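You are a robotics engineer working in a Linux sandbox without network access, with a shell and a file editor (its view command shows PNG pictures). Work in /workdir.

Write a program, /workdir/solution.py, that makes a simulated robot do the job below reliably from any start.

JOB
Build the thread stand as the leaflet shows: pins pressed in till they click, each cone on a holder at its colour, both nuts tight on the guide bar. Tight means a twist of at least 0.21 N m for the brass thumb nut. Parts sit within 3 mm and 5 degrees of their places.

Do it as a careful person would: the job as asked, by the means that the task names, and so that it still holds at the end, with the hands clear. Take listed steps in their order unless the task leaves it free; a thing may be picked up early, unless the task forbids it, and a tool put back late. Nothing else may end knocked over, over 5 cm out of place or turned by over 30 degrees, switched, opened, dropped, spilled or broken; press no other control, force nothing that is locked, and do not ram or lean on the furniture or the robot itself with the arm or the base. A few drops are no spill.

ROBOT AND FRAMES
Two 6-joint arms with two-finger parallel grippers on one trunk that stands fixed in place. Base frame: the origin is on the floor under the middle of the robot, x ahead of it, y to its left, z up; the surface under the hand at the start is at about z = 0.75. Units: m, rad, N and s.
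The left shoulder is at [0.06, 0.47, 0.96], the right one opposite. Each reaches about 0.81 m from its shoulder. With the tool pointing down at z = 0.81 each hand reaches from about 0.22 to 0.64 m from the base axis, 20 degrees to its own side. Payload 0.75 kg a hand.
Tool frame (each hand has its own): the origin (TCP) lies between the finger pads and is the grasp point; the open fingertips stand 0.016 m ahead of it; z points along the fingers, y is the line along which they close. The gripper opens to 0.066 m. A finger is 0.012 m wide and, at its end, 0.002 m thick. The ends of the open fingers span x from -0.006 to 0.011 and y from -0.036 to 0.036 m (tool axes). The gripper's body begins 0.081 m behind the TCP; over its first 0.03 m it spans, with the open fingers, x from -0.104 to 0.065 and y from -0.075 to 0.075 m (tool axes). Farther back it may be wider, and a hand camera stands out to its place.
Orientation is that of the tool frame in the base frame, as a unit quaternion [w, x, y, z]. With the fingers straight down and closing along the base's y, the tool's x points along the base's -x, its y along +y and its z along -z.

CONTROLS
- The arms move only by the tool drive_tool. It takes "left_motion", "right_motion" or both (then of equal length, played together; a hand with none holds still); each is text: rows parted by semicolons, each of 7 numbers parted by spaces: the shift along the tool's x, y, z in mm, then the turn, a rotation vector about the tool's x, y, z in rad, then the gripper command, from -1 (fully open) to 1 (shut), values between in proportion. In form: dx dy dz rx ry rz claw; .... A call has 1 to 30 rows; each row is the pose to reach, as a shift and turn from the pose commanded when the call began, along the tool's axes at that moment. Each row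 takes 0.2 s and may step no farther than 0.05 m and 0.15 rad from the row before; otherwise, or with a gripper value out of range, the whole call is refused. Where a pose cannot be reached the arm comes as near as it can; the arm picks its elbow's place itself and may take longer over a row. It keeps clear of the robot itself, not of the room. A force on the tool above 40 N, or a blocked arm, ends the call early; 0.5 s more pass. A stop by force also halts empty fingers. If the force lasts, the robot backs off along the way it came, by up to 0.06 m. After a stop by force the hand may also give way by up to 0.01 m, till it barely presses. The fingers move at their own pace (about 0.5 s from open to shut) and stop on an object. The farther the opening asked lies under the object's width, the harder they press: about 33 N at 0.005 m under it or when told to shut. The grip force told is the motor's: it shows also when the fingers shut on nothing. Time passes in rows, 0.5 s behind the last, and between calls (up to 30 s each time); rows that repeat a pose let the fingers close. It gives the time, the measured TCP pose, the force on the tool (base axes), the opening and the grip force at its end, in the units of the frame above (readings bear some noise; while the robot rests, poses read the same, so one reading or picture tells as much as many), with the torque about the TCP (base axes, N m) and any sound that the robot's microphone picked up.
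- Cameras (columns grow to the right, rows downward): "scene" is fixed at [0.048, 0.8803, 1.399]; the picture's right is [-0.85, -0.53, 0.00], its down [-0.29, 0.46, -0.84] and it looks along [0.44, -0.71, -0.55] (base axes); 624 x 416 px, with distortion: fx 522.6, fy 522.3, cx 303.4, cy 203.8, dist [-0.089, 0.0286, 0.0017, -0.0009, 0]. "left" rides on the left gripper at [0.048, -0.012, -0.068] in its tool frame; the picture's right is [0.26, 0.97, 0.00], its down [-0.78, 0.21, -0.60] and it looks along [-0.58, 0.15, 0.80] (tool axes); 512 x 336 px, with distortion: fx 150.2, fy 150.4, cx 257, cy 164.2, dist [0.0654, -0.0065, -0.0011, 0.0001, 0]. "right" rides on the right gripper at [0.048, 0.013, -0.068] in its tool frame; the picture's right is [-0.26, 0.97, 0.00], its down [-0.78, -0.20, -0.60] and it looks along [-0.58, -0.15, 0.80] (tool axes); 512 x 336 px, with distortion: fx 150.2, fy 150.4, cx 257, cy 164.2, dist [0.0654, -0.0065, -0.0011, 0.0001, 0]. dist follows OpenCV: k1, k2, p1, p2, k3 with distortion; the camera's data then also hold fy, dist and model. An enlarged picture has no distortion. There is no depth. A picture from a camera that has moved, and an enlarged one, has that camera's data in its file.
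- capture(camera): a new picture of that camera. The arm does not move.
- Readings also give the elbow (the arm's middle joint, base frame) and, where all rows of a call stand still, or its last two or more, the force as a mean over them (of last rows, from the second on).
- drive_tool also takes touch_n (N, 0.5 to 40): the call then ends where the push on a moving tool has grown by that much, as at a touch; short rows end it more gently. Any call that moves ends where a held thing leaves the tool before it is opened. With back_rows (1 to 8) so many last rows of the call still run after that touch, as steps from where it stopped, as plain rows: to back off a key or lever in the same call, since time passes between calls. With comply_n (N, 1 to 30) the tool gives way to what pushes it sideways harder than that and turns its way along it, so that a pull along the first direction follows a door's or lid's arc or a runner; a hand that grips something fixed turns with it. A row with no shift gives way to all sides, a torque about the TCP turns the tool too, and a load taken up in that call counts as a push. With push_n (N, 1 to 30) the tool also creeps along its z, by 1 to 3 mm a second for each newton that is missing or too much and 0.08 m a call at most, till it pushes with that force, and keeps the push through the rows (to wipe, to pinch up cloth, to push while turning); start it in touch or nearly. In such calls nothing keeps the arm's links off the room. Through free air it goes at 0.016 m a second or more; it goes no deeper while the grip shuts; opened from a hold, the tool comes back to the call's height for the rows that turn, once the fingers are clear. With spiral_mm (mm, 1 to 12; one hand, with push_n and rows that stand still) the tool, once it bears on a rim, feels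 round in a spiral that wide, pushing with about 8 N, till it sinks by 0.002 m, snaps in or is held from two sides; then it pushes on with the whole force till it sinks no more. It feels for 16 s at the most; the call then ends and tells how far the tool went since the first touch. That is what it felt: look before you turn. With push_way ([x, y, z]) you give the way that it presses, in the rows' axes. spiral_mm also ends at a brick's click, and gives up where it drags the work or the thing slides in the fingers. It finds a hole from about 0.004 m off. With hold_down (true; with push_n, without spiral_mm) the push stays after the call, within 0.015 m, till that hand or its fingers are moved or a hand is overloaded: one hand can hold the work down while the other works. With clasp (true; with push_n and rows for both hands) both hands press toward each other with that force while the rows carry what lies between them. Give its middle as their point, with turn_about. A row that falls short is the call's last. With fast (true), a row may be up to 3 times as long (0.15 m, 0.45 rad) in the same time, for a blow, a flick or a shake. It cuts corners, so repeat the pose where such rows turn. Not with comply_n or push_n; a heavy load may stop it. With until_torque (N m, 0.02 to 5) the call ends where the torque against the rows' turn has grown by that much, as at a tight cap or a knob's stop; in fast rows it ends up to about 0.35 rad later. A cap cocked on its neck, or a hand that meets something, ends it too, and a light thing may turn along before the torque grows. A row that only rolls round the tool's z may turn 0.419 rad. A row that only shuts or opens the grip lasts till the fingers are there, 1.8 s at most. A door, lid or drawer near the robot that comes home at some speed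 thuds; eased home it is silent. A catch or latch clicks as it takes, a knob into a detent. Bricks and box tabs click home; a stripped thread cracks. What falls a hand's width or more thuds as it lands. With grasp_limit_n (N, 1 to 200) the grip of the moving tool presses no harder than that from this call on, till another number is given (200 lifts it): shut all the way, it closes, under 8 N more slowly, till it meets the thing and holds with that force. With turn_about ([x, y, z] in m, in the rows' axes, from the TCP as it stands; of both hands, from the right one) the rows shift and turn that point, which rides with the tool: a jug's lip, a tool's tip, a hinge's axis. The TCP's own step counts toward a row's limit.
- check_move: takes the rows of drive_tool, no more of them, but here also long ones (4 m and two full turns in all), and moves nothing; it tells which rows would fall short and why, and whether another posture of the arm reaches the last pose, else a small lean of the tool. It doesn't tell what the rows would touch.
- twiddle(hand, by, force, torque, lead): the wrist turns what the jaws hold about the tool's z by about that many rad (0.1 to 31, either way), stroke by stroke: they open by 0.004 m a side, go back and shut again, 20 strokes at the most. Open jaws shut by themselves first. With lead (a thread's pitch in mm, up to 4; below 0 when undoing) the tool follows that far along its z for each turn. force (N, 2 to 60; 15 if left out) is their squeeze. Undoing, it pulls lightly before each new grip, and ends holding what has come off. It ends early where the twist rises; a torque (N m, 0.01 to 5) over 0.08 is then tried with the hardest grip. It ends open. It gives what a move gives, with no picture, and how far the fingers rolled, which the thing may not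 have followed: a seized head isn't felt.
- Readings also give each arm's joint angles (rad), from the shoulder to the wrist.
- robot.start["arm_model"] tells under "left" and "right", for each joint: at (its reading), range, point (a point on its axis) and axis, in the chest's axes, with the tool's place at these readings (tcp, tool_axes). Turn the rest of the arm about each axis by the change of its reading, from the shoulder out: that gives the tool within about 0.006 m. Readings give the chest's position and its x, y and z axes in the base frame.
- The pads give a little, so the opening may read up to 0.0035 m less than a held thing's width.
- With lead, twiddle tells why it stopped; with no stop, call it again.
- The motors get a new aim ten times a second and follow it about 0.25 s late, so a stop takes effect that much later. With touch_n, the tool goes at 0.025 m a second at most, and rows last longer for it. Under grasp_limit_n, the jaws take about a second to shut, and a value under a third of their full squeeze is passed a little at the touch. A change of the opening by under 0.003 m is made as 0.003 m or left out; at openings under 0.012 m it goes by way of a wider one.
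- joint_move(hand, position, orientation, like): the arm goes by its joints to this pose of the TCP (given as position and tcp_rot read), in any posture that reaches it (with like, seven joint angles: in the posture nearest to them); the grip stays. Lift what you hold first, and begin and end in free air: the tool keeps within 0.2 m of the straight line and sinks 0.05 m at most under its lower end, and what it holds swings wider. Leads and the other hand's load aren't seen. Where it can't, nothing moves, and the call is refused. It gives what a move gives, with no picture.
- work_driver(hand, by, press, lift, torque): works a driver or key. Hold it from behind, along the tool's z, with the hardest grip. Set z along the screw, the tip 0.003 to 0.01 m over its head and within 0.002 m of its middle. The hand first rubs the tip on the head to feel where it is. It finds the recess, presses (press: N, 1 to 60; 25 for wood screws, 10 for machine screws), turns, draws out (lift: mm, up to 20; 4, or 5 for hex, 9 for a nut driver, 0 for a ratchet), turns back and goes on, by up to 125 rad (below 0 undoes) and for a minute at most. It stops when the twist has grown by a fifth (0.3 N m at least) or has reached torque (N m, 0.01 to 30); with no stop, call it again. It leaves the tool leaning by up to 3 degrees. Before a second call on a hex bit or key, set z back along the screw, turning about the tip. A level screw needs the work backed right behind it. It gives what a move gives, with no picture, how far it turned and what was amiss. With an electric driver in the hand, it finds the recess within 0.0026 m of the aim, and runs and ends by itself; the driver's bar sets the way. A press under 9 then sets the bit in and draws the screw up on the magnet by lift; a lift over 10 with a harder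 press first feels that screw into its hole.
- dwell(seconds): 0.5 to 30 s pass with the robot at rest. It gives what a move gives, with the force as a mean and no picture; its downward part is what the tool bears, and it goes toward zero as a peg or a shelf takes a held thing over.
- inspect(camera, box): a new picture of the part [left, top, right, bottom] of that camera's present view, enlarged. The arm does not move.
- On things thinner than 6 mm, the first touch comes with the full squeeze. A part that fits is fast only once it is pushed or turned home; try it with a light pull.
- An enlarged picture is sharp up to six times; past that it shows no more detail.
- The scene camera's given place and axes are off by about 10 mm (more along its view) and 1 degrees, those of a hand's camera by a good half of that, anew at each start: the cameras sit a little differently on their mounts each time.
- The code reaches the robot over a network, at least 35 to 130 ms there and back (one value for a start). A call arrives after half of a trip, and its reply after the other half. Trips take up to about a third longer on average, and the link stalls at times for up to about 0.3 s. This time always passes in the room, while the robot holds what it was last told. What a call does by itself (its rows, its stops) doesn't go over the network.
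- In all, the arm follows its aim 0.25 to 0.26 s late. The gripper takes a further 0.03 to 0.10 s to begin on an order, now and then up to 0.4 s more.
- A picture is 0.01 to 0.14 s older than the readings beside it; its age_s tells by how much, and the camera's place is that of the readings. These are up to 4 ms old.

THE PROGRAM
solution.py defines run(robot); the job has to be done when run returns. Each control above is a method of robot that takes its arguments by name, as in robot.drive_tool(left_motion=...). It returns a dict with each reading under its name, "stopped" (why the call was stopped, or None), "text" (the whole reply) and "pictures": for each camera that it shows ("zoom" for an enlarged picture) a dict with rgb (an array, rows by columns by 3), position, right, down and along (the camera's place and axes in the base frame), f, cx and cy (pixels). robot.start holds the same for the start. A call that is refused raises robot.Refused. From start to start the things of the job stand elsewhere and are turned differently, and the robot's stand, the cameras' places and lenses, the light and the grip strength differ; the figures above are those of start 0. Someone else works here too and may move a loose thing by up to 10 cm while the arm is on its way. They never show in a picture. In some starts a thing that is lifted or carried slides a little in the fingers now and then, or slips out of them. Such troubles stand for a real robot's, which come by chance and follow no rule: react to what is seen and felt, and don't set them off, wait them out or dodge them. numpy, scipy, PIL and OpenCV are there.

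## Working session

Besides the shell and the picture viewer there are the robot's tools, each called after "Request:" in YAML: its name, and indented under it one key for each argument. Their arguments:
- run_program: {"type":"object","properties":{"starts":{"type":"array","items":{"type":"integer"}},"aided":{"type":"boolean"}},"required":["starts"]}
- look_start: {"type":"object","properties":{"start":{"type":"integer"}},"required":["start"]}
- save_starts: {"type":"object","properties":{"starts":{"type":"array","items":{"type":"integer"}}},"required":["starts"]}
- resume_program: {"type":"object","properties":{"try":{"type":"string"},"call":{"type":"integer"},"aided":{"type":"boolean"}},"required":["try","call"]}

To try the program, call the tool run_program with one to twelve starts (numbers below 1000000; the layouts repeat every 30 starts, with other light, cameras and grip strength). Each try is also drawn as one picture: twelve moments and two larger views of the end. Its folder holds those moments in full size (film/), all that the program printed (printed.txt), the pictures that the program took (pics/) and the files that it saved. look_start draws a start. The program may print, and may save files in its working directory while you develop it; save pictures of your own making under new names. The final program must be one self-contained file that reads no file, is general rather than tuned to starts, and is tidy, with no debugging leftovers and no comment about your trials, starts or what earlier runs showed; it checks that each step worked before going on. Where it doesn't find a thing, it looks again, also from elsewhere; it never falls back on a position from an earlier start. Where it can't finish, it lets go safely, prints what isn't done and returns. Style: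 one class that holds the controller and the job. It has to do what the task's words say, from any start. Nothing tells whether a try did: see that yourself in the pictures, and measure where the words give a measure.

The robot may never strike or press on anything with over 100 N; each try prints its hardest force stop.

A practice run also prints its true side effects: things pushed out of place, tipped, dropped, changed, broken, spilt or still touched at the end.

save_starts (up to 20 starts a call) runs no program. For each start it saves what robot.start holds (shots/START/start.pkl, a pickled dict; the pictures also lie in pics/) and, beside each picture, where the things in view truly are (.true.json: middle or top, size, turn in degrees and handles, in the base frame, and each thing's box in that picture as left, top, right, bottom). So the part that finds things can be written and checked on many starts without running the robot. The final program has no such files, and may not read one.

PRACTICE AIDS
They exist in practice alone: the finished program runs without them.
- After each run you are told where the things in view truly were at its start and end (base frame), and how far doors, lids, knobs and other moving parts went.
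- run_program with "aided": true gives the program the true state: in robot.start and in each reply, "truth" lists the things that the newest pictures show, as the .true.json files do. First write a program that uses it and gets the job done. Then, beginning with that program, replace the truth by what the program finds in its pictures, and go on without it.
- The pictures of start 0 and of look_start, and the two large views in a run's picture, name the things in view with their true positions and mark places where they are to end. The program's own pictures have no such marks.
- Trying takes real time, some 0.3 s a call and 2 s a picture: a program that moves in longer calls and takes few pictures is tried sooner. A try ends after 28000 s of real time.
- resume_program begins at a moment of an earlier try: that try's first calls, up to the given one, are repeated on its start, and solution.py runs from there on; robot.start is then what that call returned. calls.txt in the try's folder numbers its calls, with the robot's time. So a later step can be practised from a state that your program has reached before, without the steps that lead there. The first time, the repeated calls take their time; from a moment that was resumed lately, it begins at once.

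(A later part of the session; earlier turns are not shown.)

```bash
cd /workdir; cat src/d_handle.py
```

```text
    # ---------------------------------------------------------------- close looks

    def close_view(self, arm, part, guess, margin, span=(0, 1)):
        """A picture of the span of a part's height, as large as it can be."""
        shape = SHAPES[part.kind]
        edge, _ = usable_edges(self.lens(arm), shape, guess, self.balls([part]))
        level = apply(inverse(guess), edge[:, :3])[:, 2] / shape.height
        points = edge[(level > span[0] - 0.01) & (level < span[1] + 0.01), :3]
        return self.zoom(arm, points, margin) if len(points) > 8 else self.view(arm)

    def locate(self, arm, part, spread):
        """Measures where a part lies that is believed to be within about spread of its known pose."""
        view, loose = self.close_view(arm, part, part.pose, 0.004 + 2 * spread), part.kind in ("holder", "cone")
        frame, sink = pose(place=middle_of(part.kind, part.pose)), min(spread, 0.004 if loose else 0.002)
        fits = [fit_shape([view], SHAPES[part.kind], part.pose, frame, (spread, spread, sink, tilt, tilt, tilt + 0.01),
                          self.balls([part])) for tilt in (0.01, 0.1)[:1 + loose]]
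        fit = fits[-1] if fits[-1].share > fits[0].share + 0.05 else fits[0]
        if fit.share < KINDS[part.kind].sure:
            self.lose(part)
            raise Setback(f"a {part.kind} is not where it was")
        part.pose = fit.pose

    def look_in_hand(self, arm, views=None):
        """Measures how the held part lies between the fingers, and returns its pose."""
        part, tool = arm.held, self.tool(arm)
        guess, turn = tool @ arm.in_hand, 2 if part.kind in ("holder", "cone", "nut") else 1
        views = views or [self.close_view(arm, part, guess, 0.008, (0, 0.6 if part.kind == "mast" else 1))]
        best = None
        for slide in (1, 4):
            spread = (0.0015 * slide, 0.0007, 0.0015 * slide, 0.02 * turn, 0.03 * turn * slide, 0.02 * turn)
            fit = fit_shape(views, SHAPES[part.kind], guess, tool, spread, self.balls())
            if best is None or fit.share > best.share + 0.05:
                best = fit
            if best.share > 0.75 and best.strain < 3:
                break
        if best.share > 0.45:
            arm.in_hand = inverse(tool) @ best.pose
        return tool @ arm.in_hand

    def screens(self, arm):
        """The balls that hide things from a hand's camera."""
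        if arm.held is None:
            return self.balls()
        return np.vstack([self.balls(), moved_balls(self.tool(arm) @ arm.in_hand, BALLS[arm.held.kind])])

    def see_base(self, arm, near):
        """Takes the base to be where this camera sees it now, and returns the view."""
        view = self.view(arm)
        for doubt in (1, 2.5):
            fit = fit_base(view, flattened(self.base), pose(place=near),
                           doubt * np.array([0.003, 0.003, 0.002, 0.012, 0.012, 0.02]),
                           (10 * doubt, 6 * doubt, 4, 2, 2), self.screens(arm))
            if fit.count > 25 and fit.share > 0.5:
                self.set_base(fit.pose)
                return view
        self.base_lost = True
        raise Setback("the base is not where it was")

    def see_foot(self, arm, mouth):
        """Measures the held part's foot and the base round a mouth in one close picture."""
        spot, foot = apply(self.base, mouth), self.tool(arm) @ arm.in_hand
        view = self.zoom(arm, np.array([spot, *apply(foot, [(0, 0, 0), (0, 0, 0.04)])]), 0.018)
        self.look_in_hand(arm, [self.view(arm), view] if arm.held.kind == "mast" else [view])
        fit = fit_base(view, self.base, pose(place=spot), (0.001, 0.001, 0, 0, 0, 0.005), (8, 4, 3), self.screens(arm))
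        if fit.count > 5:
            self.set_base(fit.pose)
        return view

    def see_stud(self, arm, tip):
        """Where a stud's tip truly is, in the base's frame."""
        guess = self.base @ pose(place=tip)
        view = self.zoom(arm, apply(guess, [(0, 0, 0), (0, 0, -0.012)]), 0.014)
        held = moved_balls(self.tool(arm) @ arm.in_hand, BALLS["nut"])
        fit = fit_shape([view], SHAPES["stud"], guess, guess, (0.002, 0.002, 0.0003, 0.003, 0.003, 0), held)
        return apply(inverse(self.base), fit.pose[:3, 3]) if fit.share > 0.5 else tip

    # ---------------------------------------------------------------- taking and letting go

    def settle(self, arm, target, within=0.001, tries=2):
        """Moves to a pose, and again if it is not there."""
        for _ in range(tries):
            if np.linalg.norm((self.tool(arm) - target)[:3, 3] * [1, 1, 0.6]) > within:
                self.move(arm, target, step=0.015)

    def hover(self, arm, target, z):
        """A pose at the height z from which the camera sees what is to be taken at target."""
        back = 0.6 * (z - target[2, 3]) * target[:3, 2] * [1, 1, 0] / target[2, 2]
        return self.raised(arm, shifted(target, back), z)

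    def take(self, arm, part, grasp):
        """Grasps a part and lifts it free."""
        kind, planned, balls = KINDS[part.kind], part.pose, moved_balls(part.pose, BALLS[part.kind])
        low = max((balls[:, 2] + balls[:, 3]).max() + 0.035, (planned @ grasp)[2, 3] + 0.05)
        arm.opening = kind.opening
        self.travel(arm, self.hover(arm, planned @ grasp, max(low, SAFE_HEIGHT + 0.018)))
        self.review(self.view(arm) if part.seat is None else self.see_base(arm, planned[:3, 3]))
        self.locate(arm, part, 0.005)
        if low < SAFE_HEIGHT:
            self.move(arm, self.hover(arm, part.pose @ grasp, low))
            self.locate(arm, part, 0.002)
        if np.abs(to_twist(inverse(planned) @ part.pose) / [1, 1, 1, 12, 12, 12]).max() > 0.016:
            part.pose = settled(part.kind, part.pose)
            raise Setback(f"a {part.kind} lies otherwise than it seemed")
        target = part.pose @ grasp
        self.move(arm, self.hover(arm, target, (low + target[2, 3]) / 2), target, step=0.02)
        self.settle(arm, target)
        before = self.tool(arm)
        self.grip(arm, 0)
        if not self.grips(arm, part.kind):
            raise Setback(f"the fingers have missed a {part.kind}")
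        rise = kind.rise if part.seat is None else kind.depth + 0.014
        arm.held, arm.in_hand, part.seat = part, inverse(before) @ part.pose, None
        arm.in_hand[1, 3] -= apply(arm.in_hand, (0, 0, grasp[2, 3]))[1]
        self.move(arm, shifted(self.tool(arm), UP * rise), step=0.012)
        self.look_in_hand(arm)

    def holding(self, arm, place, above=0.0):
        """The tool's pose that puts the held part at a place, or so far above it."""
        return shifted(place, UP * above) @ inverse(arm.in_hand)

    def let_go(self, arm, opening, rise):
        """Eases off, opens the fingers and draws them up."""
        self.move(arm, self.tool(arm))
        if arm.held is not None:
            arm.held.pose, arm.held = self.tool(arm) @ arm.in_hand, None
        self.grip(arm, opening)
        self.move(arm, self.hover(arm, self.tool(arm), self.tool(arm)[2, 3] + rise), step=0.02)

    def set_down(self, arm, place):
        """Puts the held part on the table."""
        part = arm.held
        self.travel(arm, self.holding(arm, place, 0.03))
        self.look_in_hand(arm)
        self.move(arm, self.holding(arm, place, 0.005), self.holding(arm, place, -0.002), step=0.008)
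        self.let_go(arm, KINDS[part.kind].opening, 0.06)
        part.pose = settled(part.kind, shifted(place, (part.pose - place)[:3, 3] * [1, 1, 0]))
        self.locate(arm, part, 0.003)
        part.pose = settled(part.kind, part.pose)

    # ---------------------------------------------------------------- starting parts into their seats

    def peck(self, arm, target, depth):
        """Lifts the tool a little, brings it over target and lowers it lightly. Returns how far it sank."""
        here, heights = self.tool(arm), np.arange(0.005, -depth - 1e-4, -0.001)
        path = [shifted(here, UP * (target[2, 3] + 0.004 - here[2, 3]))] + [shifted(target, UP * z) for z in heights]
        self.follow(arm, path, pushes=np.r_[np.zeros(len(path) - 2), 1, 2])
        return target[2, 3] - self.tool(arm)[2, 3]

    def enter_pin(self, arm, seat):
        """Pecks at a hole with the held pin, seeing each time by how much it has missed."""
        mouth = shifted(seat, UP * KINDS["pin"].depth)
        self.travel(arm, self.holding(arm, self.base @ mouth, 0.014))
        self.see_base(arm, apply(self.base, mouth[:3, 3]))
        self.see_foot(arm, mouth[:3, 3])
        self.move(arm, self.holding(arm, self.base @ mouth, 0.007))
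        self.see_foot(arm, mouth[:3, 3])
        lead = np.zeros(3)
        for attempt in range(14):
            scatter = self.random.normal(size=3) * [1, 1, 0] * 0.0001 * max(attempt - 3, 0)
            self.peck(arm, shifted(self.holding(arm, self.base @ mouth), lead + scatter), 0.003)
            eye = self.see_foot(arm, mouth[:3, 3]).pose[:3, 3]
            foot, spot = apply(self.tool(arm), arm.in_hand[:3, 3]), apply(self.base, mouth[:3, 3])
            if foot[2] < spot[2] - 0.0014 and np.linalg.norm((foot - spot)[:2]) < 0.0025:
                return
            lead -= 0.5 * (eye + (foot - eye) * (spot[2] - eye[2]) / (foot[2] - eye[2]) - spot - scatter)
        raise Setback("a pin does not find its hole")

    def enter_over(self, arm, seat):
        """Starts the held holder or cone over a pin, or the held nut over a stud."""
        kind = arm.held.kind
        tip = shifted(seat, UP * KINDS[kind].depth)
        self.travel(arm, self.holding(arm, self.base @ tip, 0.034 if kind == "nut" else 0.014))
        self.see_base(arm, apply(self.base, tip[:3, 3]))
        self.look_in_hand(arm)
        if kind == "nut":
            tip[:3, 3] = self.see_stud(arm, tip[:3, 3])
        self.move(arm, self.holding(arm, self.base @ tip, 0.006), step=0.015)
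        for attempt in range(12):
            scatter = self.random.normal(size=3) * [1, 1, 0] * min(0.0004 * attempt, 0.0018)
            self.peck(arm, shifted(self.holding(arm, self.base @ tip), scatter), 0.006)
            if (self.look_in_hand(arm) - self.base @ tip)[2, 3] < -0.003:
                return
        raise Setback(f"a {kind} does not go on")

    def enter_mast(self, arm, seat):
        """Dips one corner of the held mast into a socket, draws it to the walls, and rights the mast."""
        mouth = seat[:3, 3] + UP * KINDS["mast"].depth
        towards = np.sign(apply(inverse(self.base @ pose(place=mouth)), arm.points[1])) * [1, 1, 0]

        def leaning(degrees, short, z):
            rot = rotation(np.cross(UP, towards) * np.radians(degrees))
            foot = mouth + towards * (0.0073 - short / 1000) + UP * z / 1000 - rot @ (towards * 0.007)
            return self.holding(arm, self.base @ pose(rot @ seat[:3, :3], foot))

        def sunk(degrees):
            return leaning(degrees, 0, 0)[2, 3] - self.tool(arm)[2, 3]

        self.travel(arm, leaning(7, 8, 14))
        self.see_base(arm, apply(self.base, mouth))
        for _ in range(5):
            self.see_foot(arm, mouth)
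            self.move(arm, leaning(7, 10, 6))
            self.follow(arm, [leaning(7, 2.5 + 2 * z, z) for z in (3.5, 3, 2.5, 2)])
            self.see_foot(arm, mouth)
            self.follow(arm, [leaning(7, max(2.5 + 2 * z, -2.4), z) for z in (*np.arange(1, -2.6, -0.5), -3.5, -4.5, -5.5, -6)])
            self.see_foot(arm, mouth)
            if sunk(7) > 0.0012:
                self.follow(arm, [leaning(7 * (1 - t), 2 * t - 1.7, -6 - 6 * t) for t in np.linspace(0.1, 1, 10)])
                if sunk(0) > 0.007:
                    return
            self.move(arm, shifted(self.tool(arm), UP * 0.018))
        raise Setback("a mast does not go into its socket")

    def enter_bar(self, arm, seat):
        """Pecks with the held bar until each of its holes is on a stud."""
        tips, on = SEATS["nut"] + UP * KINDS["nut"].depth, np.zeros(2, bool)

        def lying(ends):
            along = unit(ends[1] - ends[0])
            across = unit(np.cross(UP, along))
            rot = np.c_[along, across, np.cross(along, across)] @ seat[:3, :3]
            return self.holding(arm, self.base @ pose(rot, ends.mean(0)))

        self.travel(arm, lying(tips + UP * 0.015))
        self.see_base(arm, apply(self.base, tips.mean(0)))
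        self.look_in_hand(arm)
        for attempt in range(40):
            spots = tips + self.random.normal(size=(2, 3)) * [1, 1, 0] * min(0.0002 * attempt, 0.0012) * ~on[:, None]
            spots[:, 0] = tips[:, 0] + (spots - tips)[:, 0].sum() / np.sqrt(2 - on.sum())
            path = [lying(spots + UP * np.where(on, -8, z)[:, None] / 1000) for z in (5, 5, 4, 3, 2, 1, -1, -3, -5)]
            self.follow(arm, [shifted(path[0], (self.tool(arm) - path[0])[:3, 3] * [1, 1, 0])] + path)
            ends = apply(inverse(self.base) @ self.look_in_hand(arm) @ pose(seat[:3, :3].T), SOCKETS * [1, 0, 0])
            on = (ends - tips)[:, 2] < -0.0025
            if on.all():
                return
        raise Setback("the bar does not go on the studs")

    # ---------------------------------------------------------------- bringing parts home

    def lower(self, arm, seat):
        """Slides the held part down to its seat."""
        if arm.held.kind == "cone":
            self.move(arm, self.holding(arm, self.base @ seat, 0.012), step=0.012)
            self.see_base(arm, apply(self.base, seat[:3, 3]))
            self.look_in_hand(arm)
            self.settle(arm, self.holding(arm, self.base @ seat, 0.004), 0.0008, 3)
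        for beyond in (0.002, 0.006, 0.01):
            self.move(arm, self.holding(arm, self.base @ seat, -beyond), step=0.008)
            if (self.look_in_hand(arm) - self.base @ seat)[2, 3] < 0.002:
                return
        raise Setback(f"a {arm.held.kind} sticks above its seat")

    def push_pin(self, arm, seat):
        """Pushes the held pin into its hole as hard as the grip bears. Returns whether it clicked."""
        clicks, start = self.clicks, self.tool(arm)
        end = shifted(start, UP * (self.holding(arm, self.base @ seat) - start)[2, 3])
        self.follow(arm, [blend(start, end, t) for t in np.linspace(0.15, 1, 7)], pushes=np.linspace(2, 8, 7))
        if self.clicks == clicks:
            self.follow(arm, [end] * 5, pushes=np.linspace(9, 15, 5))
        return self.clicks > clicks

    def press_pin(self, arm, part, seat):
        """Presses a pin home with the tips of the shut fingers."""
        clicks, rot = self.clicks, self.tool(arm)[:3, :3]
        tip = rot @ [np.clip(-20 * rot[2, 0], -1, 1) * 0.005, 0, 0.016]
        self.grip(arm, 0)
        for force in (24, 30, 34):
            top = apply(self.base @ seat, UP * SHAPES["pin"].height)
            self.move(arm, pose(rot, top - tip + UP * 0.02))
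            self.see_base(arm, top)
            self.locate(arm, part, 0.002)
            top = apply(part.pose, UP * SHAPES["pin"].height)
            self.move(arm, pose(rot, top - tip + UP * 0.003), step=0.01)
            self.settle(arm, pose(rot, top - tip + UP * 0.003))
            for low, high in ((0, 14), (16, force)):
                if self.clicks == clicks:
                    self.follow(arm, [pose(rot, top - tip - UP * 0.002)] * 8, pushes=np.linspace(low, high, 8))
            self.move(arm, pose(rot, top - tip + UP * 0.003), pose(rot, top - tip + UP * 0.03), step=0.015)
            if self.clicks > clicks:
                return
        raise Setback("a pin does not click")

    def tighten(self, part, seat):
        """Spins a nut down its stud until it is tight."""
        place, balls = self.base @ seat, self.balls([part])
        tools = np.array([pose(hand_rotation(yaw), place[:3, 3] + UP * 0.025) for yaw in np.arange(24) * np.pi / 12])
        costs = np.array([self.tool_costs(arm, tools, KINDS["nut"].opening, balls, 0.035) for arm in self.arms.values()])
        hand, yaw = np.unravel_index(costs.argmin(), costs.shape)
        arm, rot, tight = self.arms[HANDS[hand]], tools[yaw, :3, :3], False
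        for _ in range(9):
            arm.opening = KINDS["nut"].opening
            self.travel(arm, pose(rot, part.pose[:3, 3] + UP * 0.055))
            self.see_base(arm, part.pose[:3, 3])
            self.locate(arm, part, 0.002)
            if tight and (part.pose - self.base @ seat)[2, 3] < 0.0025:
                return
            target = pose(rot, part.pose[:3, 3] + UP * 0.0225)
            self.move(arm, target, step=0.015)
            self.settle(arm, target)
            reply = self.call("twiddle", hand=arm.hand, by=20, force=15, torque=0.3, lead=1.0)
            tight, arm.aim, arm.opening = "torque asked for" in reply["text"], None, OPEN
            part.pose = shifted(part.pose, -UP * 0.001)
            clear, roll = shifted(self.tool(arm), UP * 0.03), self.motor_angles(arm)[5]
            self.move(arm, clear)
            self.follow(arm, [clear @ pose(rotation(-UP * roll * t)) for t in eased(int(abs(roll) / 0.09) + 1)])
        raise Setback("a nut does not come tight")
```

```bash
cd /workdir; cat src/e_base.py src/f_job.py src/d0_survey.py
```

```text
    # ---------------------------------------------------------------- moving the base within easy reach

    def strain(self, places):
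        """How hard the arms have to stretch to build on the base at each of some places (x, y, yaw)."""
        holes, sockets = spots_on(places, HOLES), spots_on(places, SOCKETS)

        def reaching(spots, easy, width):
            near = (np.maximum(0.255 - spots[..., 0], 0) / 0.02) ** 2
            return [near + (np.maximum(np.linalg.norm(spots - arm.points[1, :2], axis=-1) - easy, 0) / width) ** 2
                    for arm in self.arms.values()]

        total = reaching(sockets.mean(1), 0.53, 0.035)[1]
        for spots, easy, width in ((holes, 0.58, 0.04), (sockets, 0.57, 0.03)):
            left, right = reaching(spots, easy, width)
            total += np.minimum(right, 3 + (left + right).min(1, keepdims=True) + left).sum(1)
        left, right = reaching(holes, 0.57, 0.04)
        total += 2 * np.minimum(left, 1.5 + right).sum(1)
        left, right = reaching(sockets, 0.49, 0.02)
        return total + np.minimum(right, 1 + left).sum(1)

    def best_station(self):
        """The best place for the base that it can be drawn to over the bare table."""
        here, room = np.array([*self.base[:2, 3], heading(self.base)]), self.table_room(["base"])
        outline = box_edge((0, 0, 0), PLATE, (12, 6), margin=0)[:, :3]

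        def least_room(places):
            cells = (spots_on(places, outline) - GRID[0, 0]) / CELL
            return ndimage.map_coordinates(room, np.moveaxis(cells, -1, 0), order=1).min(1) - CELL / 2

        places = np.array([here, *product(np.arange(0.26, 0.47, 0.01), np.arange(-0.16, 0.22, 0.01),
                                          here[2] + np.radians(np.arange(-90, 91, 7.5)))])
        cost = self.strain(places) + 1.5 * (places - here)[:, 2] ** 2 + 3 * np.linalg.norm((places - here)[:, :2], axis=1)
        cost[1:] += 1 + (np.maximum(0.022 - least_room(places[1:]), 0) / 0.008) ** 2
        cost[1:][spots_on(places[1:], outline)[..., 0].min(1) < 0.19] = np.inf
        for t in np.linspace(0.1, 1, 10):
            cost[1:][least_room(here + t * (places[1:] - here)) < min(0.004 + 0.01 * t, 0.008)] = np.inf
        for k in np.argsort(cost)[:300:4]:
            holds = None if k == 0 else self.socket_holds(flat_pose(*places[k]))
            if k == 0 or holds is not None:
                return flat_pose(*places[k]), holds
        return self.base, None

    def socket_holds(self, goal):
        """For each arm a hold on a socket that serves all the way of the base to goal, or None."""
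        grasps, effort = GRASPS["socket"]
        balls, kind, options = self.balls(["base"]), KINDS["socket"], []
        for arm, socket in product(self.arms.values(), SOCKETS):
            holds = pose(place=socket) @ grasps.reshape(-1, 4, 4)
            way = np.array([blend(self.base, goal, t) @ holds for t in np.linspace(0, 1, 5)])
            cost = self.tool_costs(arm, way.reshape(-1, 4, 4), kind.opening, balls, kind.rise).reshape(5, -1).max(0)
            cost += np.repeat(effort, kind.spins)
            options.append((cost.min(), holds[cost.argmin()]))
        pair = min(options[::3], options[1:3], key=lambda pair: pair[0][0] + pair[1][0])
        return [hold for _, hold in pair] if pair[0][0] + pair[1][0] < 16 else None

    def drag_base(self, goal, holds):
        """Draws the base over the table by both sockets."""
        arms, kind = list(self.arms.values()), KINDS["socket"]
        for arm, hold in zip(arms, holds):
            arm.opening = kind.opening
            self.travel(arm, self.hover(arm, self.base @ hold, SAFE_HEIGHT + 0.018), alone=arm is arms[0])
            self.review(self.see_base(arm, apply(self.base, hold[:3, 3])))
            self.move(arm, self.hover(arm, self.base @ hold, TABLE + 0.085), self.base @ hold, step=0.02)
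            self.grip(arm, 0)
            if not self.grips(arm, "socket"):
                raise Setback("the fingers have missed a socket of the base")
        way = self.line(flattened(self.base), goal, 0.012)
        self.play(arms, [self.lead(arm, [place @ hold for place in way]) for arm, hold in zip(arms, holds)])
        self.set_base(goal)
        for arm in arms:
            self.let_go(arm, kind.opening, 0.08)

    def find_base(self):
        """Finds the base anew with both cameras."""
        moved = True
        for arm in reversed(self.arms.values()):
            seen = 0
            for outlook in ((0.3, 0.25, 0.94), (-0.7, 0.45, 0.92), (1.2, 0.2, 1.0), (-0.2, 0.1, 1.04), (0.6, 0.5, 1.08)):
                if seen < 2 and self.sight_base(self.look_at(arm, self.base[:2, 3], *outlook), moved):
                    seen, moved = seen + 1, False
        if moved:
            raise Unfinished("the base is not to be found")
        self.base_lost = False

    def place_base(self):
        """Brings the base to where both arms can build on it."""
        for _ in range(3):
            goal, holds = self.best_station()
            if holds is None:
                return
            try:
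                self.drag_base(goal, holds)
            except Setback:
                self.recover()
            self.find_base()

    # ---------------------------------------------------------------- the job

    def recover(self):
        """After a setback: notes what the fingers have lost, and lifts the hands clear."""
        for arm in self.arms.values():
            if arm.held is not None and not self.grips(arm, arm.held.kind):
                self.lose(arm.held, self.tool(arm)[:3, 3])
                arm.held = None
            if arm.parked:
                continue
            if arm.held is None:
                self.grip(arm, min(self.gap(arm) + 0.02, OPEN))
            with suppress(Setback):
                self.move(arm, self.raised(arm, self.tool(arm), min(self.tool(arm)[2, 3] + 0.08, 1.06)), step=0.015)

    def put_away(self, arm):
        """Puts what a hand holds down on a bare spot of the table."""
        room = np.minimum(self.table_room(), 0.06) - 0.05 * np.linalg.norm(GRID - (0.4, 0.25 * arm.side), axis=2)
        place = flat_pose(*GRID.reshape(-1, 2)[room.argmax()], heading(self.tool(arm) @ arm.in_hand))
        self.set_down(arm, place)

    def mount(self, arm, seat, index, final):
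        """Puts the held part into a seat, to stay there if final."""
        part = arm.held
        enter = {"pin": self.enter_pin, "mast": self.enter_mast, "bar": self.enter_bar}.get(part.kind, self.enter_over)
        enter(arm, seat)
        clicked = part.kind == "pin" and final and self.push_pin(arm, seat)
        if part.kind not in ("pin", "nut"):
            self.lower(arm, seat)
        self.let_go(arm, KINDS[part.kind].opening, 0.042 if part.kind != "mast" else 0.095)
        part.seat, part.done = index, clicked
        if part.kind in ("pin", "nut"):
            height = 0 if clicked else KINDS[part.kind].depth - (0.003 if part.kind == "pin" else 0.0055)
            part.pose = self.base @ shifted(seat, UP * height)
            if part.kind == "pin" and final and not clicked:
                self.press_pin(arm, part, seat)
                part.pose, part.done = self.base @ seat, True
        else:
            part.pose = self.base @ seat
            part.done = self.sits_well(arm, part, seat) and final

    def sits_well(self, arm, part, seat):
        """Looks whether a part that has been let go sits in its seat."""
        self.see_base(arm, part.pose[:3, 3])
        self.locate(arm, part, 0.002)
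        off = inverse(self.base @ seat) @ part.pose
        return np.linalg.norm(off[:2, 3]) < 0.0025 + 0.002 * (part.kind != "cone") and off[2, 3] < 0.004 and tilt_of(off) < 0.06

    def next_part(self, kind, index):
        """The part that is easiest to bring to a seat."""
        parts = [part for part in self.parts if part.kind == kind and not part.done
                 and (kind != "cone" or part.colour == THREADS[index])]
        put = self.grasp_costs(parts[0], self.seat_stop(kind, index)).min(2)

        def ease(part):
            take = self.grasp_costs(part, SimpleNamespace(pose=part.pose, seat=None)).min(2)
            return part.seat != index, part.seat is None, min((take + put).min(), 20 + take.min())

        return min(parts, key=ease)

    def advance(self, kind, index):
        """Does the next thing towards filling a seat."""
        part = self.next_part(kind, index)
        if kind == "nut" and part.seat == index:
            self.tighten(part, pose(place=SEATS[kind][index]))
            part.done = True
            return
        leg = self.plan_leg(part, self.seat_stop(kind, index))
        if leg is None:
            raise Unfinished(f"a {kind} is out of reach")
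        seat = inverse(self.base) @ leg.pose
        self.take(leg.arm, part, leg.grasp)
        for tries_left in (2, 1, 0):
            try:
                if leg.seat is None:
                    return self.set_down(leg.arm, leg.pose)
                return self.mount(leg.arm, seat, leg.seat, leg.seat == index)
            except Setback:
                self.recover()
                if leg.arm.held is None:
                    return
                if not tries_left:
                    self.put_away(leg.arm)

    def fill(self, kind, index):
        """Fills one seat, putting right what goes wrong on the way."""
        for _ in range(12):
            try:
                if self.base_lost:
                    self.find_base()
                self.find_lost()
                self.advance(kind, index)
            except Setback:
                self.recover()
            if any(part.done and part.kind == kind and part.seat == index for part in self.parts):
                return
        raise Unfinished(f"a {kind} could not be fitted")

    def build(self):
        self.survey()
        self.place_base()
        for kind, seats in SEATS.items():
            side = 1 if kind in ("holder", "cone") else -1
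            for index in np.argsort(side * apply(self.base, seats)[:, 1]):
                self.fill(kind, index)
        for arm in self.arms.values():
            self.park(arm)

    # ---------------------------------------------------------------- finding the base, and calibrating on it

    def set_base(self, place):
        """Takes the base, with all that sits on it, to be at a place."""
        for part in self.parts:
            if part.seat is not None:
                part.pose = place @ inverse(self.base) @ part.pose
        self.base = place

    def sight_base(self, view, moved=False):
        """Looks for the base in a view, and fits the arms' errors to all the views that showed it."""
        yaws = np.radians(np.arange(0, 360, 6))
        if self.base is not None and not moved:
            yaws = heading(self.base) + np.radians(np.arange(-9, 10, 3))
        score, guess = match_flat([view], BASE_PATCHES, TABLE + PLATE[2], yaws)
        balls = self.balls(["base"])
        fit = fit_base(view, guess, guess, (0.006, 0.006, 0.012, 0.05, 0.05, 0.05), (8, 6, 4, 3, 2, 2), balls)
        if score < 1.0 or fit.count < 80 or fit.share < 0.65:
            return False
        if self.base is None or moved or np.linalg.norm((guess - self.stations[-1])[:2, 3]) > 0.06:
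            self.stations.append(guess)
        self.sightings.append((view, fit, len(self.stations) - 1))
        plate = apply(fit.pose, box_edge((0, 0.005, PLATE[2]), (0.1, 0.035), (9, 3))[:, :3])
        plate = plate[unhidden(view, plate, balls)]
        if len(plate) > 18:
            view.arm.white = np.percentile(sample(view.rgb, project(view, plate)), 70, axis=0)
        self.calibrate()
        return True

    def calibrate(self):
        """Fits the joints' offsets, the cameras' mounts and the places where the base has stood."""
        arms = list(self.arms.values())
        spread = np.tile([0.02, 0.02, 0.02, 0.05, 0.05, 0.05, 0.005, 0.005, 0.005, 0.008, 0.008, 0.008], 2)

        def misses(x):
            errors, stations = dict(zip(HANDS, x[:24].reshape(2, 2, 6))), x[24:].reshape(-1, 3)
            found = [x[:24] / spread]
            for view, fit, station in self.sightings:
                camera = self.camera(view.arm, view.angles, *errors[view.arm.hand])
                pixels = project(view, apply(flat_pose(*stations[station]), fit.points), camera)
                found.append(0.3 * ((pixels - fit.pixels) * fit.normals).sum(1))
            return np.concatenate(found)

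        start = [np.r_[arm.offsets, arm.mount] for arm in arms] + [[*at[:2, 3], heading(at)] for at in self.stations]
        fit = least_squares(misses, np.concatenate(start), x_scale=0.001, loss="soft_l1", f_scale=2, max_nfev=12)
        for arm, errors in zip(arms, fit.x[:24].reshape(2, 2, 6)):
            arm.offsets, arm.mount = errors
        self.stations = [flat_pose(*row) for row in fit.x[24:].reshape(-1, 3)]
        self.set_base(self.stations[-1])

    def look_at(self, arm, spot, turn, pitch, z):
        """A view from the height z that shows a spot of the table clear of the fingers."""
        spot = np.array([*spot[:2], TABLE])
        towards = spot - arm.points[1]
        rot = hand_rotation(np.arctan2(towards[1], towards[0]) + turn * arm.side, pitch)
        sight, eye = rot @ [-0.15, 0, 1], rot @ arm.nominal_mount[:3, 3]
        tool = pose(rot, spot + sight * (z + eye[2] - spot[2]) / sight[2] - eye)
        wrist = apply(tool, (0, 0, -HAND_LENGTH)) - arm.points[1]
        reach, limit = np.linalg.norm(wrist[:2]), np.sqrt(0.56 ** 2 - wrist[2] ** 2)
        tool = shifted(tool, unit(wrist * [1, 1, 0]) * (np.clip(reach, 0.2, limit) - reach))
        tool = shifted(tool, (max(0.26 - tool[0, 3], 0), 0, 0))
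        while self.clearance(arm, tool[None], OPEN, self.balls())[0] < 0.025 and tool[2, 3] < 1.15:
            tool = self.raised(arm, tool, tool[2, 3] + 0.02)
        self.travel(arm, tool)
        return self.view(arm)

    def renewed(self, views):
        """The views with their poses and colours as now calibrated."""
        return [self.view_of(view.arm, view.picture, view.angles, view.gap) for view in views]

    def look_round(self):
        """Looks over the table with each camera from several sides, and calibrates on the base."""
        views, self.fixtures = [], [slab(pose(), (0, -800), (900, 800, 965))]
        outlooks = ((0.6, 0.3, 1.06), (-0.7, 0.5, 1.01), (-0.2, 0.1, 1.01), (1.3, 0.25, 1.01), (0.2, 0.65, 1.03),
                    (-1.2, 0.2, 1.03), (0.9, 0.55, 1.06), (0.0, 0.35, 1.1))
        for arm in self.arms.values():
            self.park(arm)
        for arm in self.arms.values():
            views.append(self.view(arm))
            seen = 0
            for outlook in outlooks:
                if seen < 5:
                    views.append(self.look_at(arm, (0.45, 0) if self.base is None else self.base[:2, 3], *outlook))
                    seen += self.sight_base(views[-1])
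            if seen < 3:
                raise Unfinished(f"the {arm.hand} camera does not show the base")
            for x, y, turn in ((0.33, 0.28, 0.3), (0.53, 0.38, -0.5)):
                views.append(self.look_at(arm, (x, y * arm.side), turn, 0.15, 1.02))
        self.fixtures = []
        return self.renewed(views)

    # ---------------------------------------------------------------- finding everything else

    def survey(self):
        """Finds the base, the bare table, the leaflet and all the parts."""
        views = self.look_round()
        cells = level_grid(TABLE)
        cloth = colour_at(views, "cloth", cells)
        self.free = (np.nan_to_num(cloth) > 0.7).sum(0) >= np.maximum(2, 0.35 * np.isfinite(cloth).sum(0))
        self.free = ndimage.binary_opening(self.free, iterations=2)
        self.free |= box_distance(apply(inverse(self.base), cells), -PLATE, PLATE) < 0.008
        hull = cv2.convexHull(np.argwhere(self.free)[:, ::-1].astype(np.int32))
        self.zone = cv2.fillConvexPoly(np.zeros(self.free.shape, np.uint8), hull, 1) > 0

        score, leaflet = match_flat(views, LEAFLET_PATCHES, TABLE, np.radians(np.arange(-30, 31, 2)))
        if score > 1.2:
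            self.fixtures.append(slab(leaflet @ pose(rotation([0, np.pi / 6, 0])), (0, -215), (60, 215, 300)))
            behind = apply(inverse(leaflet), cells)
            self.zone &= (behind[..., 0] < 0.02) | (np.abs(behind[..., 1]) > 0.22)

        _, board = match_flat(views, BOARD_PATCHES, TABLE + 0.008, np.radians(np.arange(0, 360, 6)))
        score, board = match_flat(views, BOARD_PATCHES, TABLE + 0.008, heading(board) + np.radians(np.arange(-4, 5)))
        if score < 0.8:
            raise Unfinished("the board with the pins is not to be seen")
        self.fixtures += [slab(board, (-155, -23), (153, 137, 8)), slab(board, (-150, 92), (22, 121, 20)),
                          slab(board, (45, 91), (150, 121, 43))]
        for kind, spots in DELIVERED.items():
            for spot in spots:
                self.add_part(kind, "yellow" if kind == "nut" else "grey", board @ pose(place=np.array(spot) / 1000))

        zone = self.zone & (slab_distance(self.slabs(), level_grid(TABLE + 0.007)) > 0)
        for kind, colour, count in [("holder", "grey", 4)] + [("cone", colour, 1) for colour in THREADS]:
            found = self.find(views, kind, colour, zone, count)
            for place in found + [None] * (count - len(found)):
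                self.add_part(kind, colour, place)
        self.find_lost()

    def add_part(self, kind, colour, place):
        self.parts.append(SimpleNamespace(kind=kind, colour=colour, pose=place, last_seen=None, seat=None, done=False))

    def find(self, views, kind, colour, zone, count=1):
        """The poses of up to count parts of a kind and colour that the views show in a zone."""
        tried, fits = [], []
        known = [middle_of(part.kind, part.pose) for part in self.parts if part.pose is not None]
        for score, place in search_part(views, kind, colour, zone):
            middle = middle_of(kind, place)
            if len(tried) == 4 + 4 * count:
                break
            if any(np.linalg.norm(middle - other) < 0.03 and axis @ place[:3, 2] > 0.75 for other, axis in tried):
                continue
            if any(np.linalg.norm(middle - other) < 0.02 for other in known):
                continue
            tried.append((middle, place[:3, 2]))
            near = [view for view in views if unhidden(view, apply(place, BALLS[kind][:, :3]), ()).all()]
            near.sort(key=lambda view: np.linalg.norm(view.pose[:3, 3] - middle))
            tilt = 0.03 if abs(place[2, 2]) > 0.9 else 0.12
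            fit = fit_shape(near[:2], SHAPES[kind], place, pose(place=middle), (0.006, 0.006, 0.004, tilt, tilt, tilt))
            if fit.share > KINDS[kind].sure:
                fits.append((fit.share + 0.3 * score, settled(kind, fit.pose)))
        found = []
        for _, place in sorted(fits, key=lambda fit: -fit[0]):
            if all(np.linalg.norm(middle_of(kind, place) - middle_of(kind, other)) > 0.04 for other in found):
                found.append(place)
        return found[:count]

    def lose(self, part, near=None):
        part.last_seen = middle_of(part.kind, part.pose) if near is None else near
        part.pose, part.seat, part.done = None, None, False

    def find_lost(self):
        """Looks for each part whose place is not known, first round where it was, then over the whole table."""
        for part in self.parts:
            if part.pose is not None:
                continue
            spots = [(0.35, 0.3), (0.52, 0.5), (0.55, 0.2), (0.3, 0.52), (0.35, 0.0), (0.52, -0.1), (0.35, -0.35)]
            rounds = [(spot, self.zone) for spot in spots]
            if part.last_seen is not None:
                spot = part.last_seen[:2]
                rounds[:0] = [(spot, self.zone & (np.linalg.norm(GRID - spot, axis=2) < far)) for far in (0.14, 0.25)]
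            for k, (spot, zone) in enumerate(rounds):
                arm = self.arms[HANDS[int(spot[1] < 0)]]
                self.grip(arm, OPEN)
                views = [self.look_at(arm, spot, turn, 0.15, 0.96 + 0.03 * (k % 2)) for turn in (-0.7 + 0.3 * k % 1, 0.6)]
                found = self.find(views, part.kind, part.colour, zone)
                if found:
                    part.pose = found[0]
                    break
            else:
                raise Unfinished(f"a {part.kind} is not to be found")

    def review(self, view):
        """Makes sure that the loose holders and cones that a view should show are still there."""
        for part in self.parts:
            if part.kind in ("holder", "cone") and part.seat is None and part.pose is not None and not self.is_held(part):
                spine = apply(part.pose, UP * SHAPES[part.kind].height * np.linspace(0.15, 0.75, 5)[:, None])
                if unhidden(view, spine, self.balls([part])).all() and np.linalg.norm(spine[2] - view.pose[:3, 3]) < 0.4:
                    if sum(colour_at([view], colour, spine).mean() for colour in (part.colour, "white")) < 0.3:
                        self.lose(part)
                        raise Setback(f"a {part.kind} has been moved")
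```

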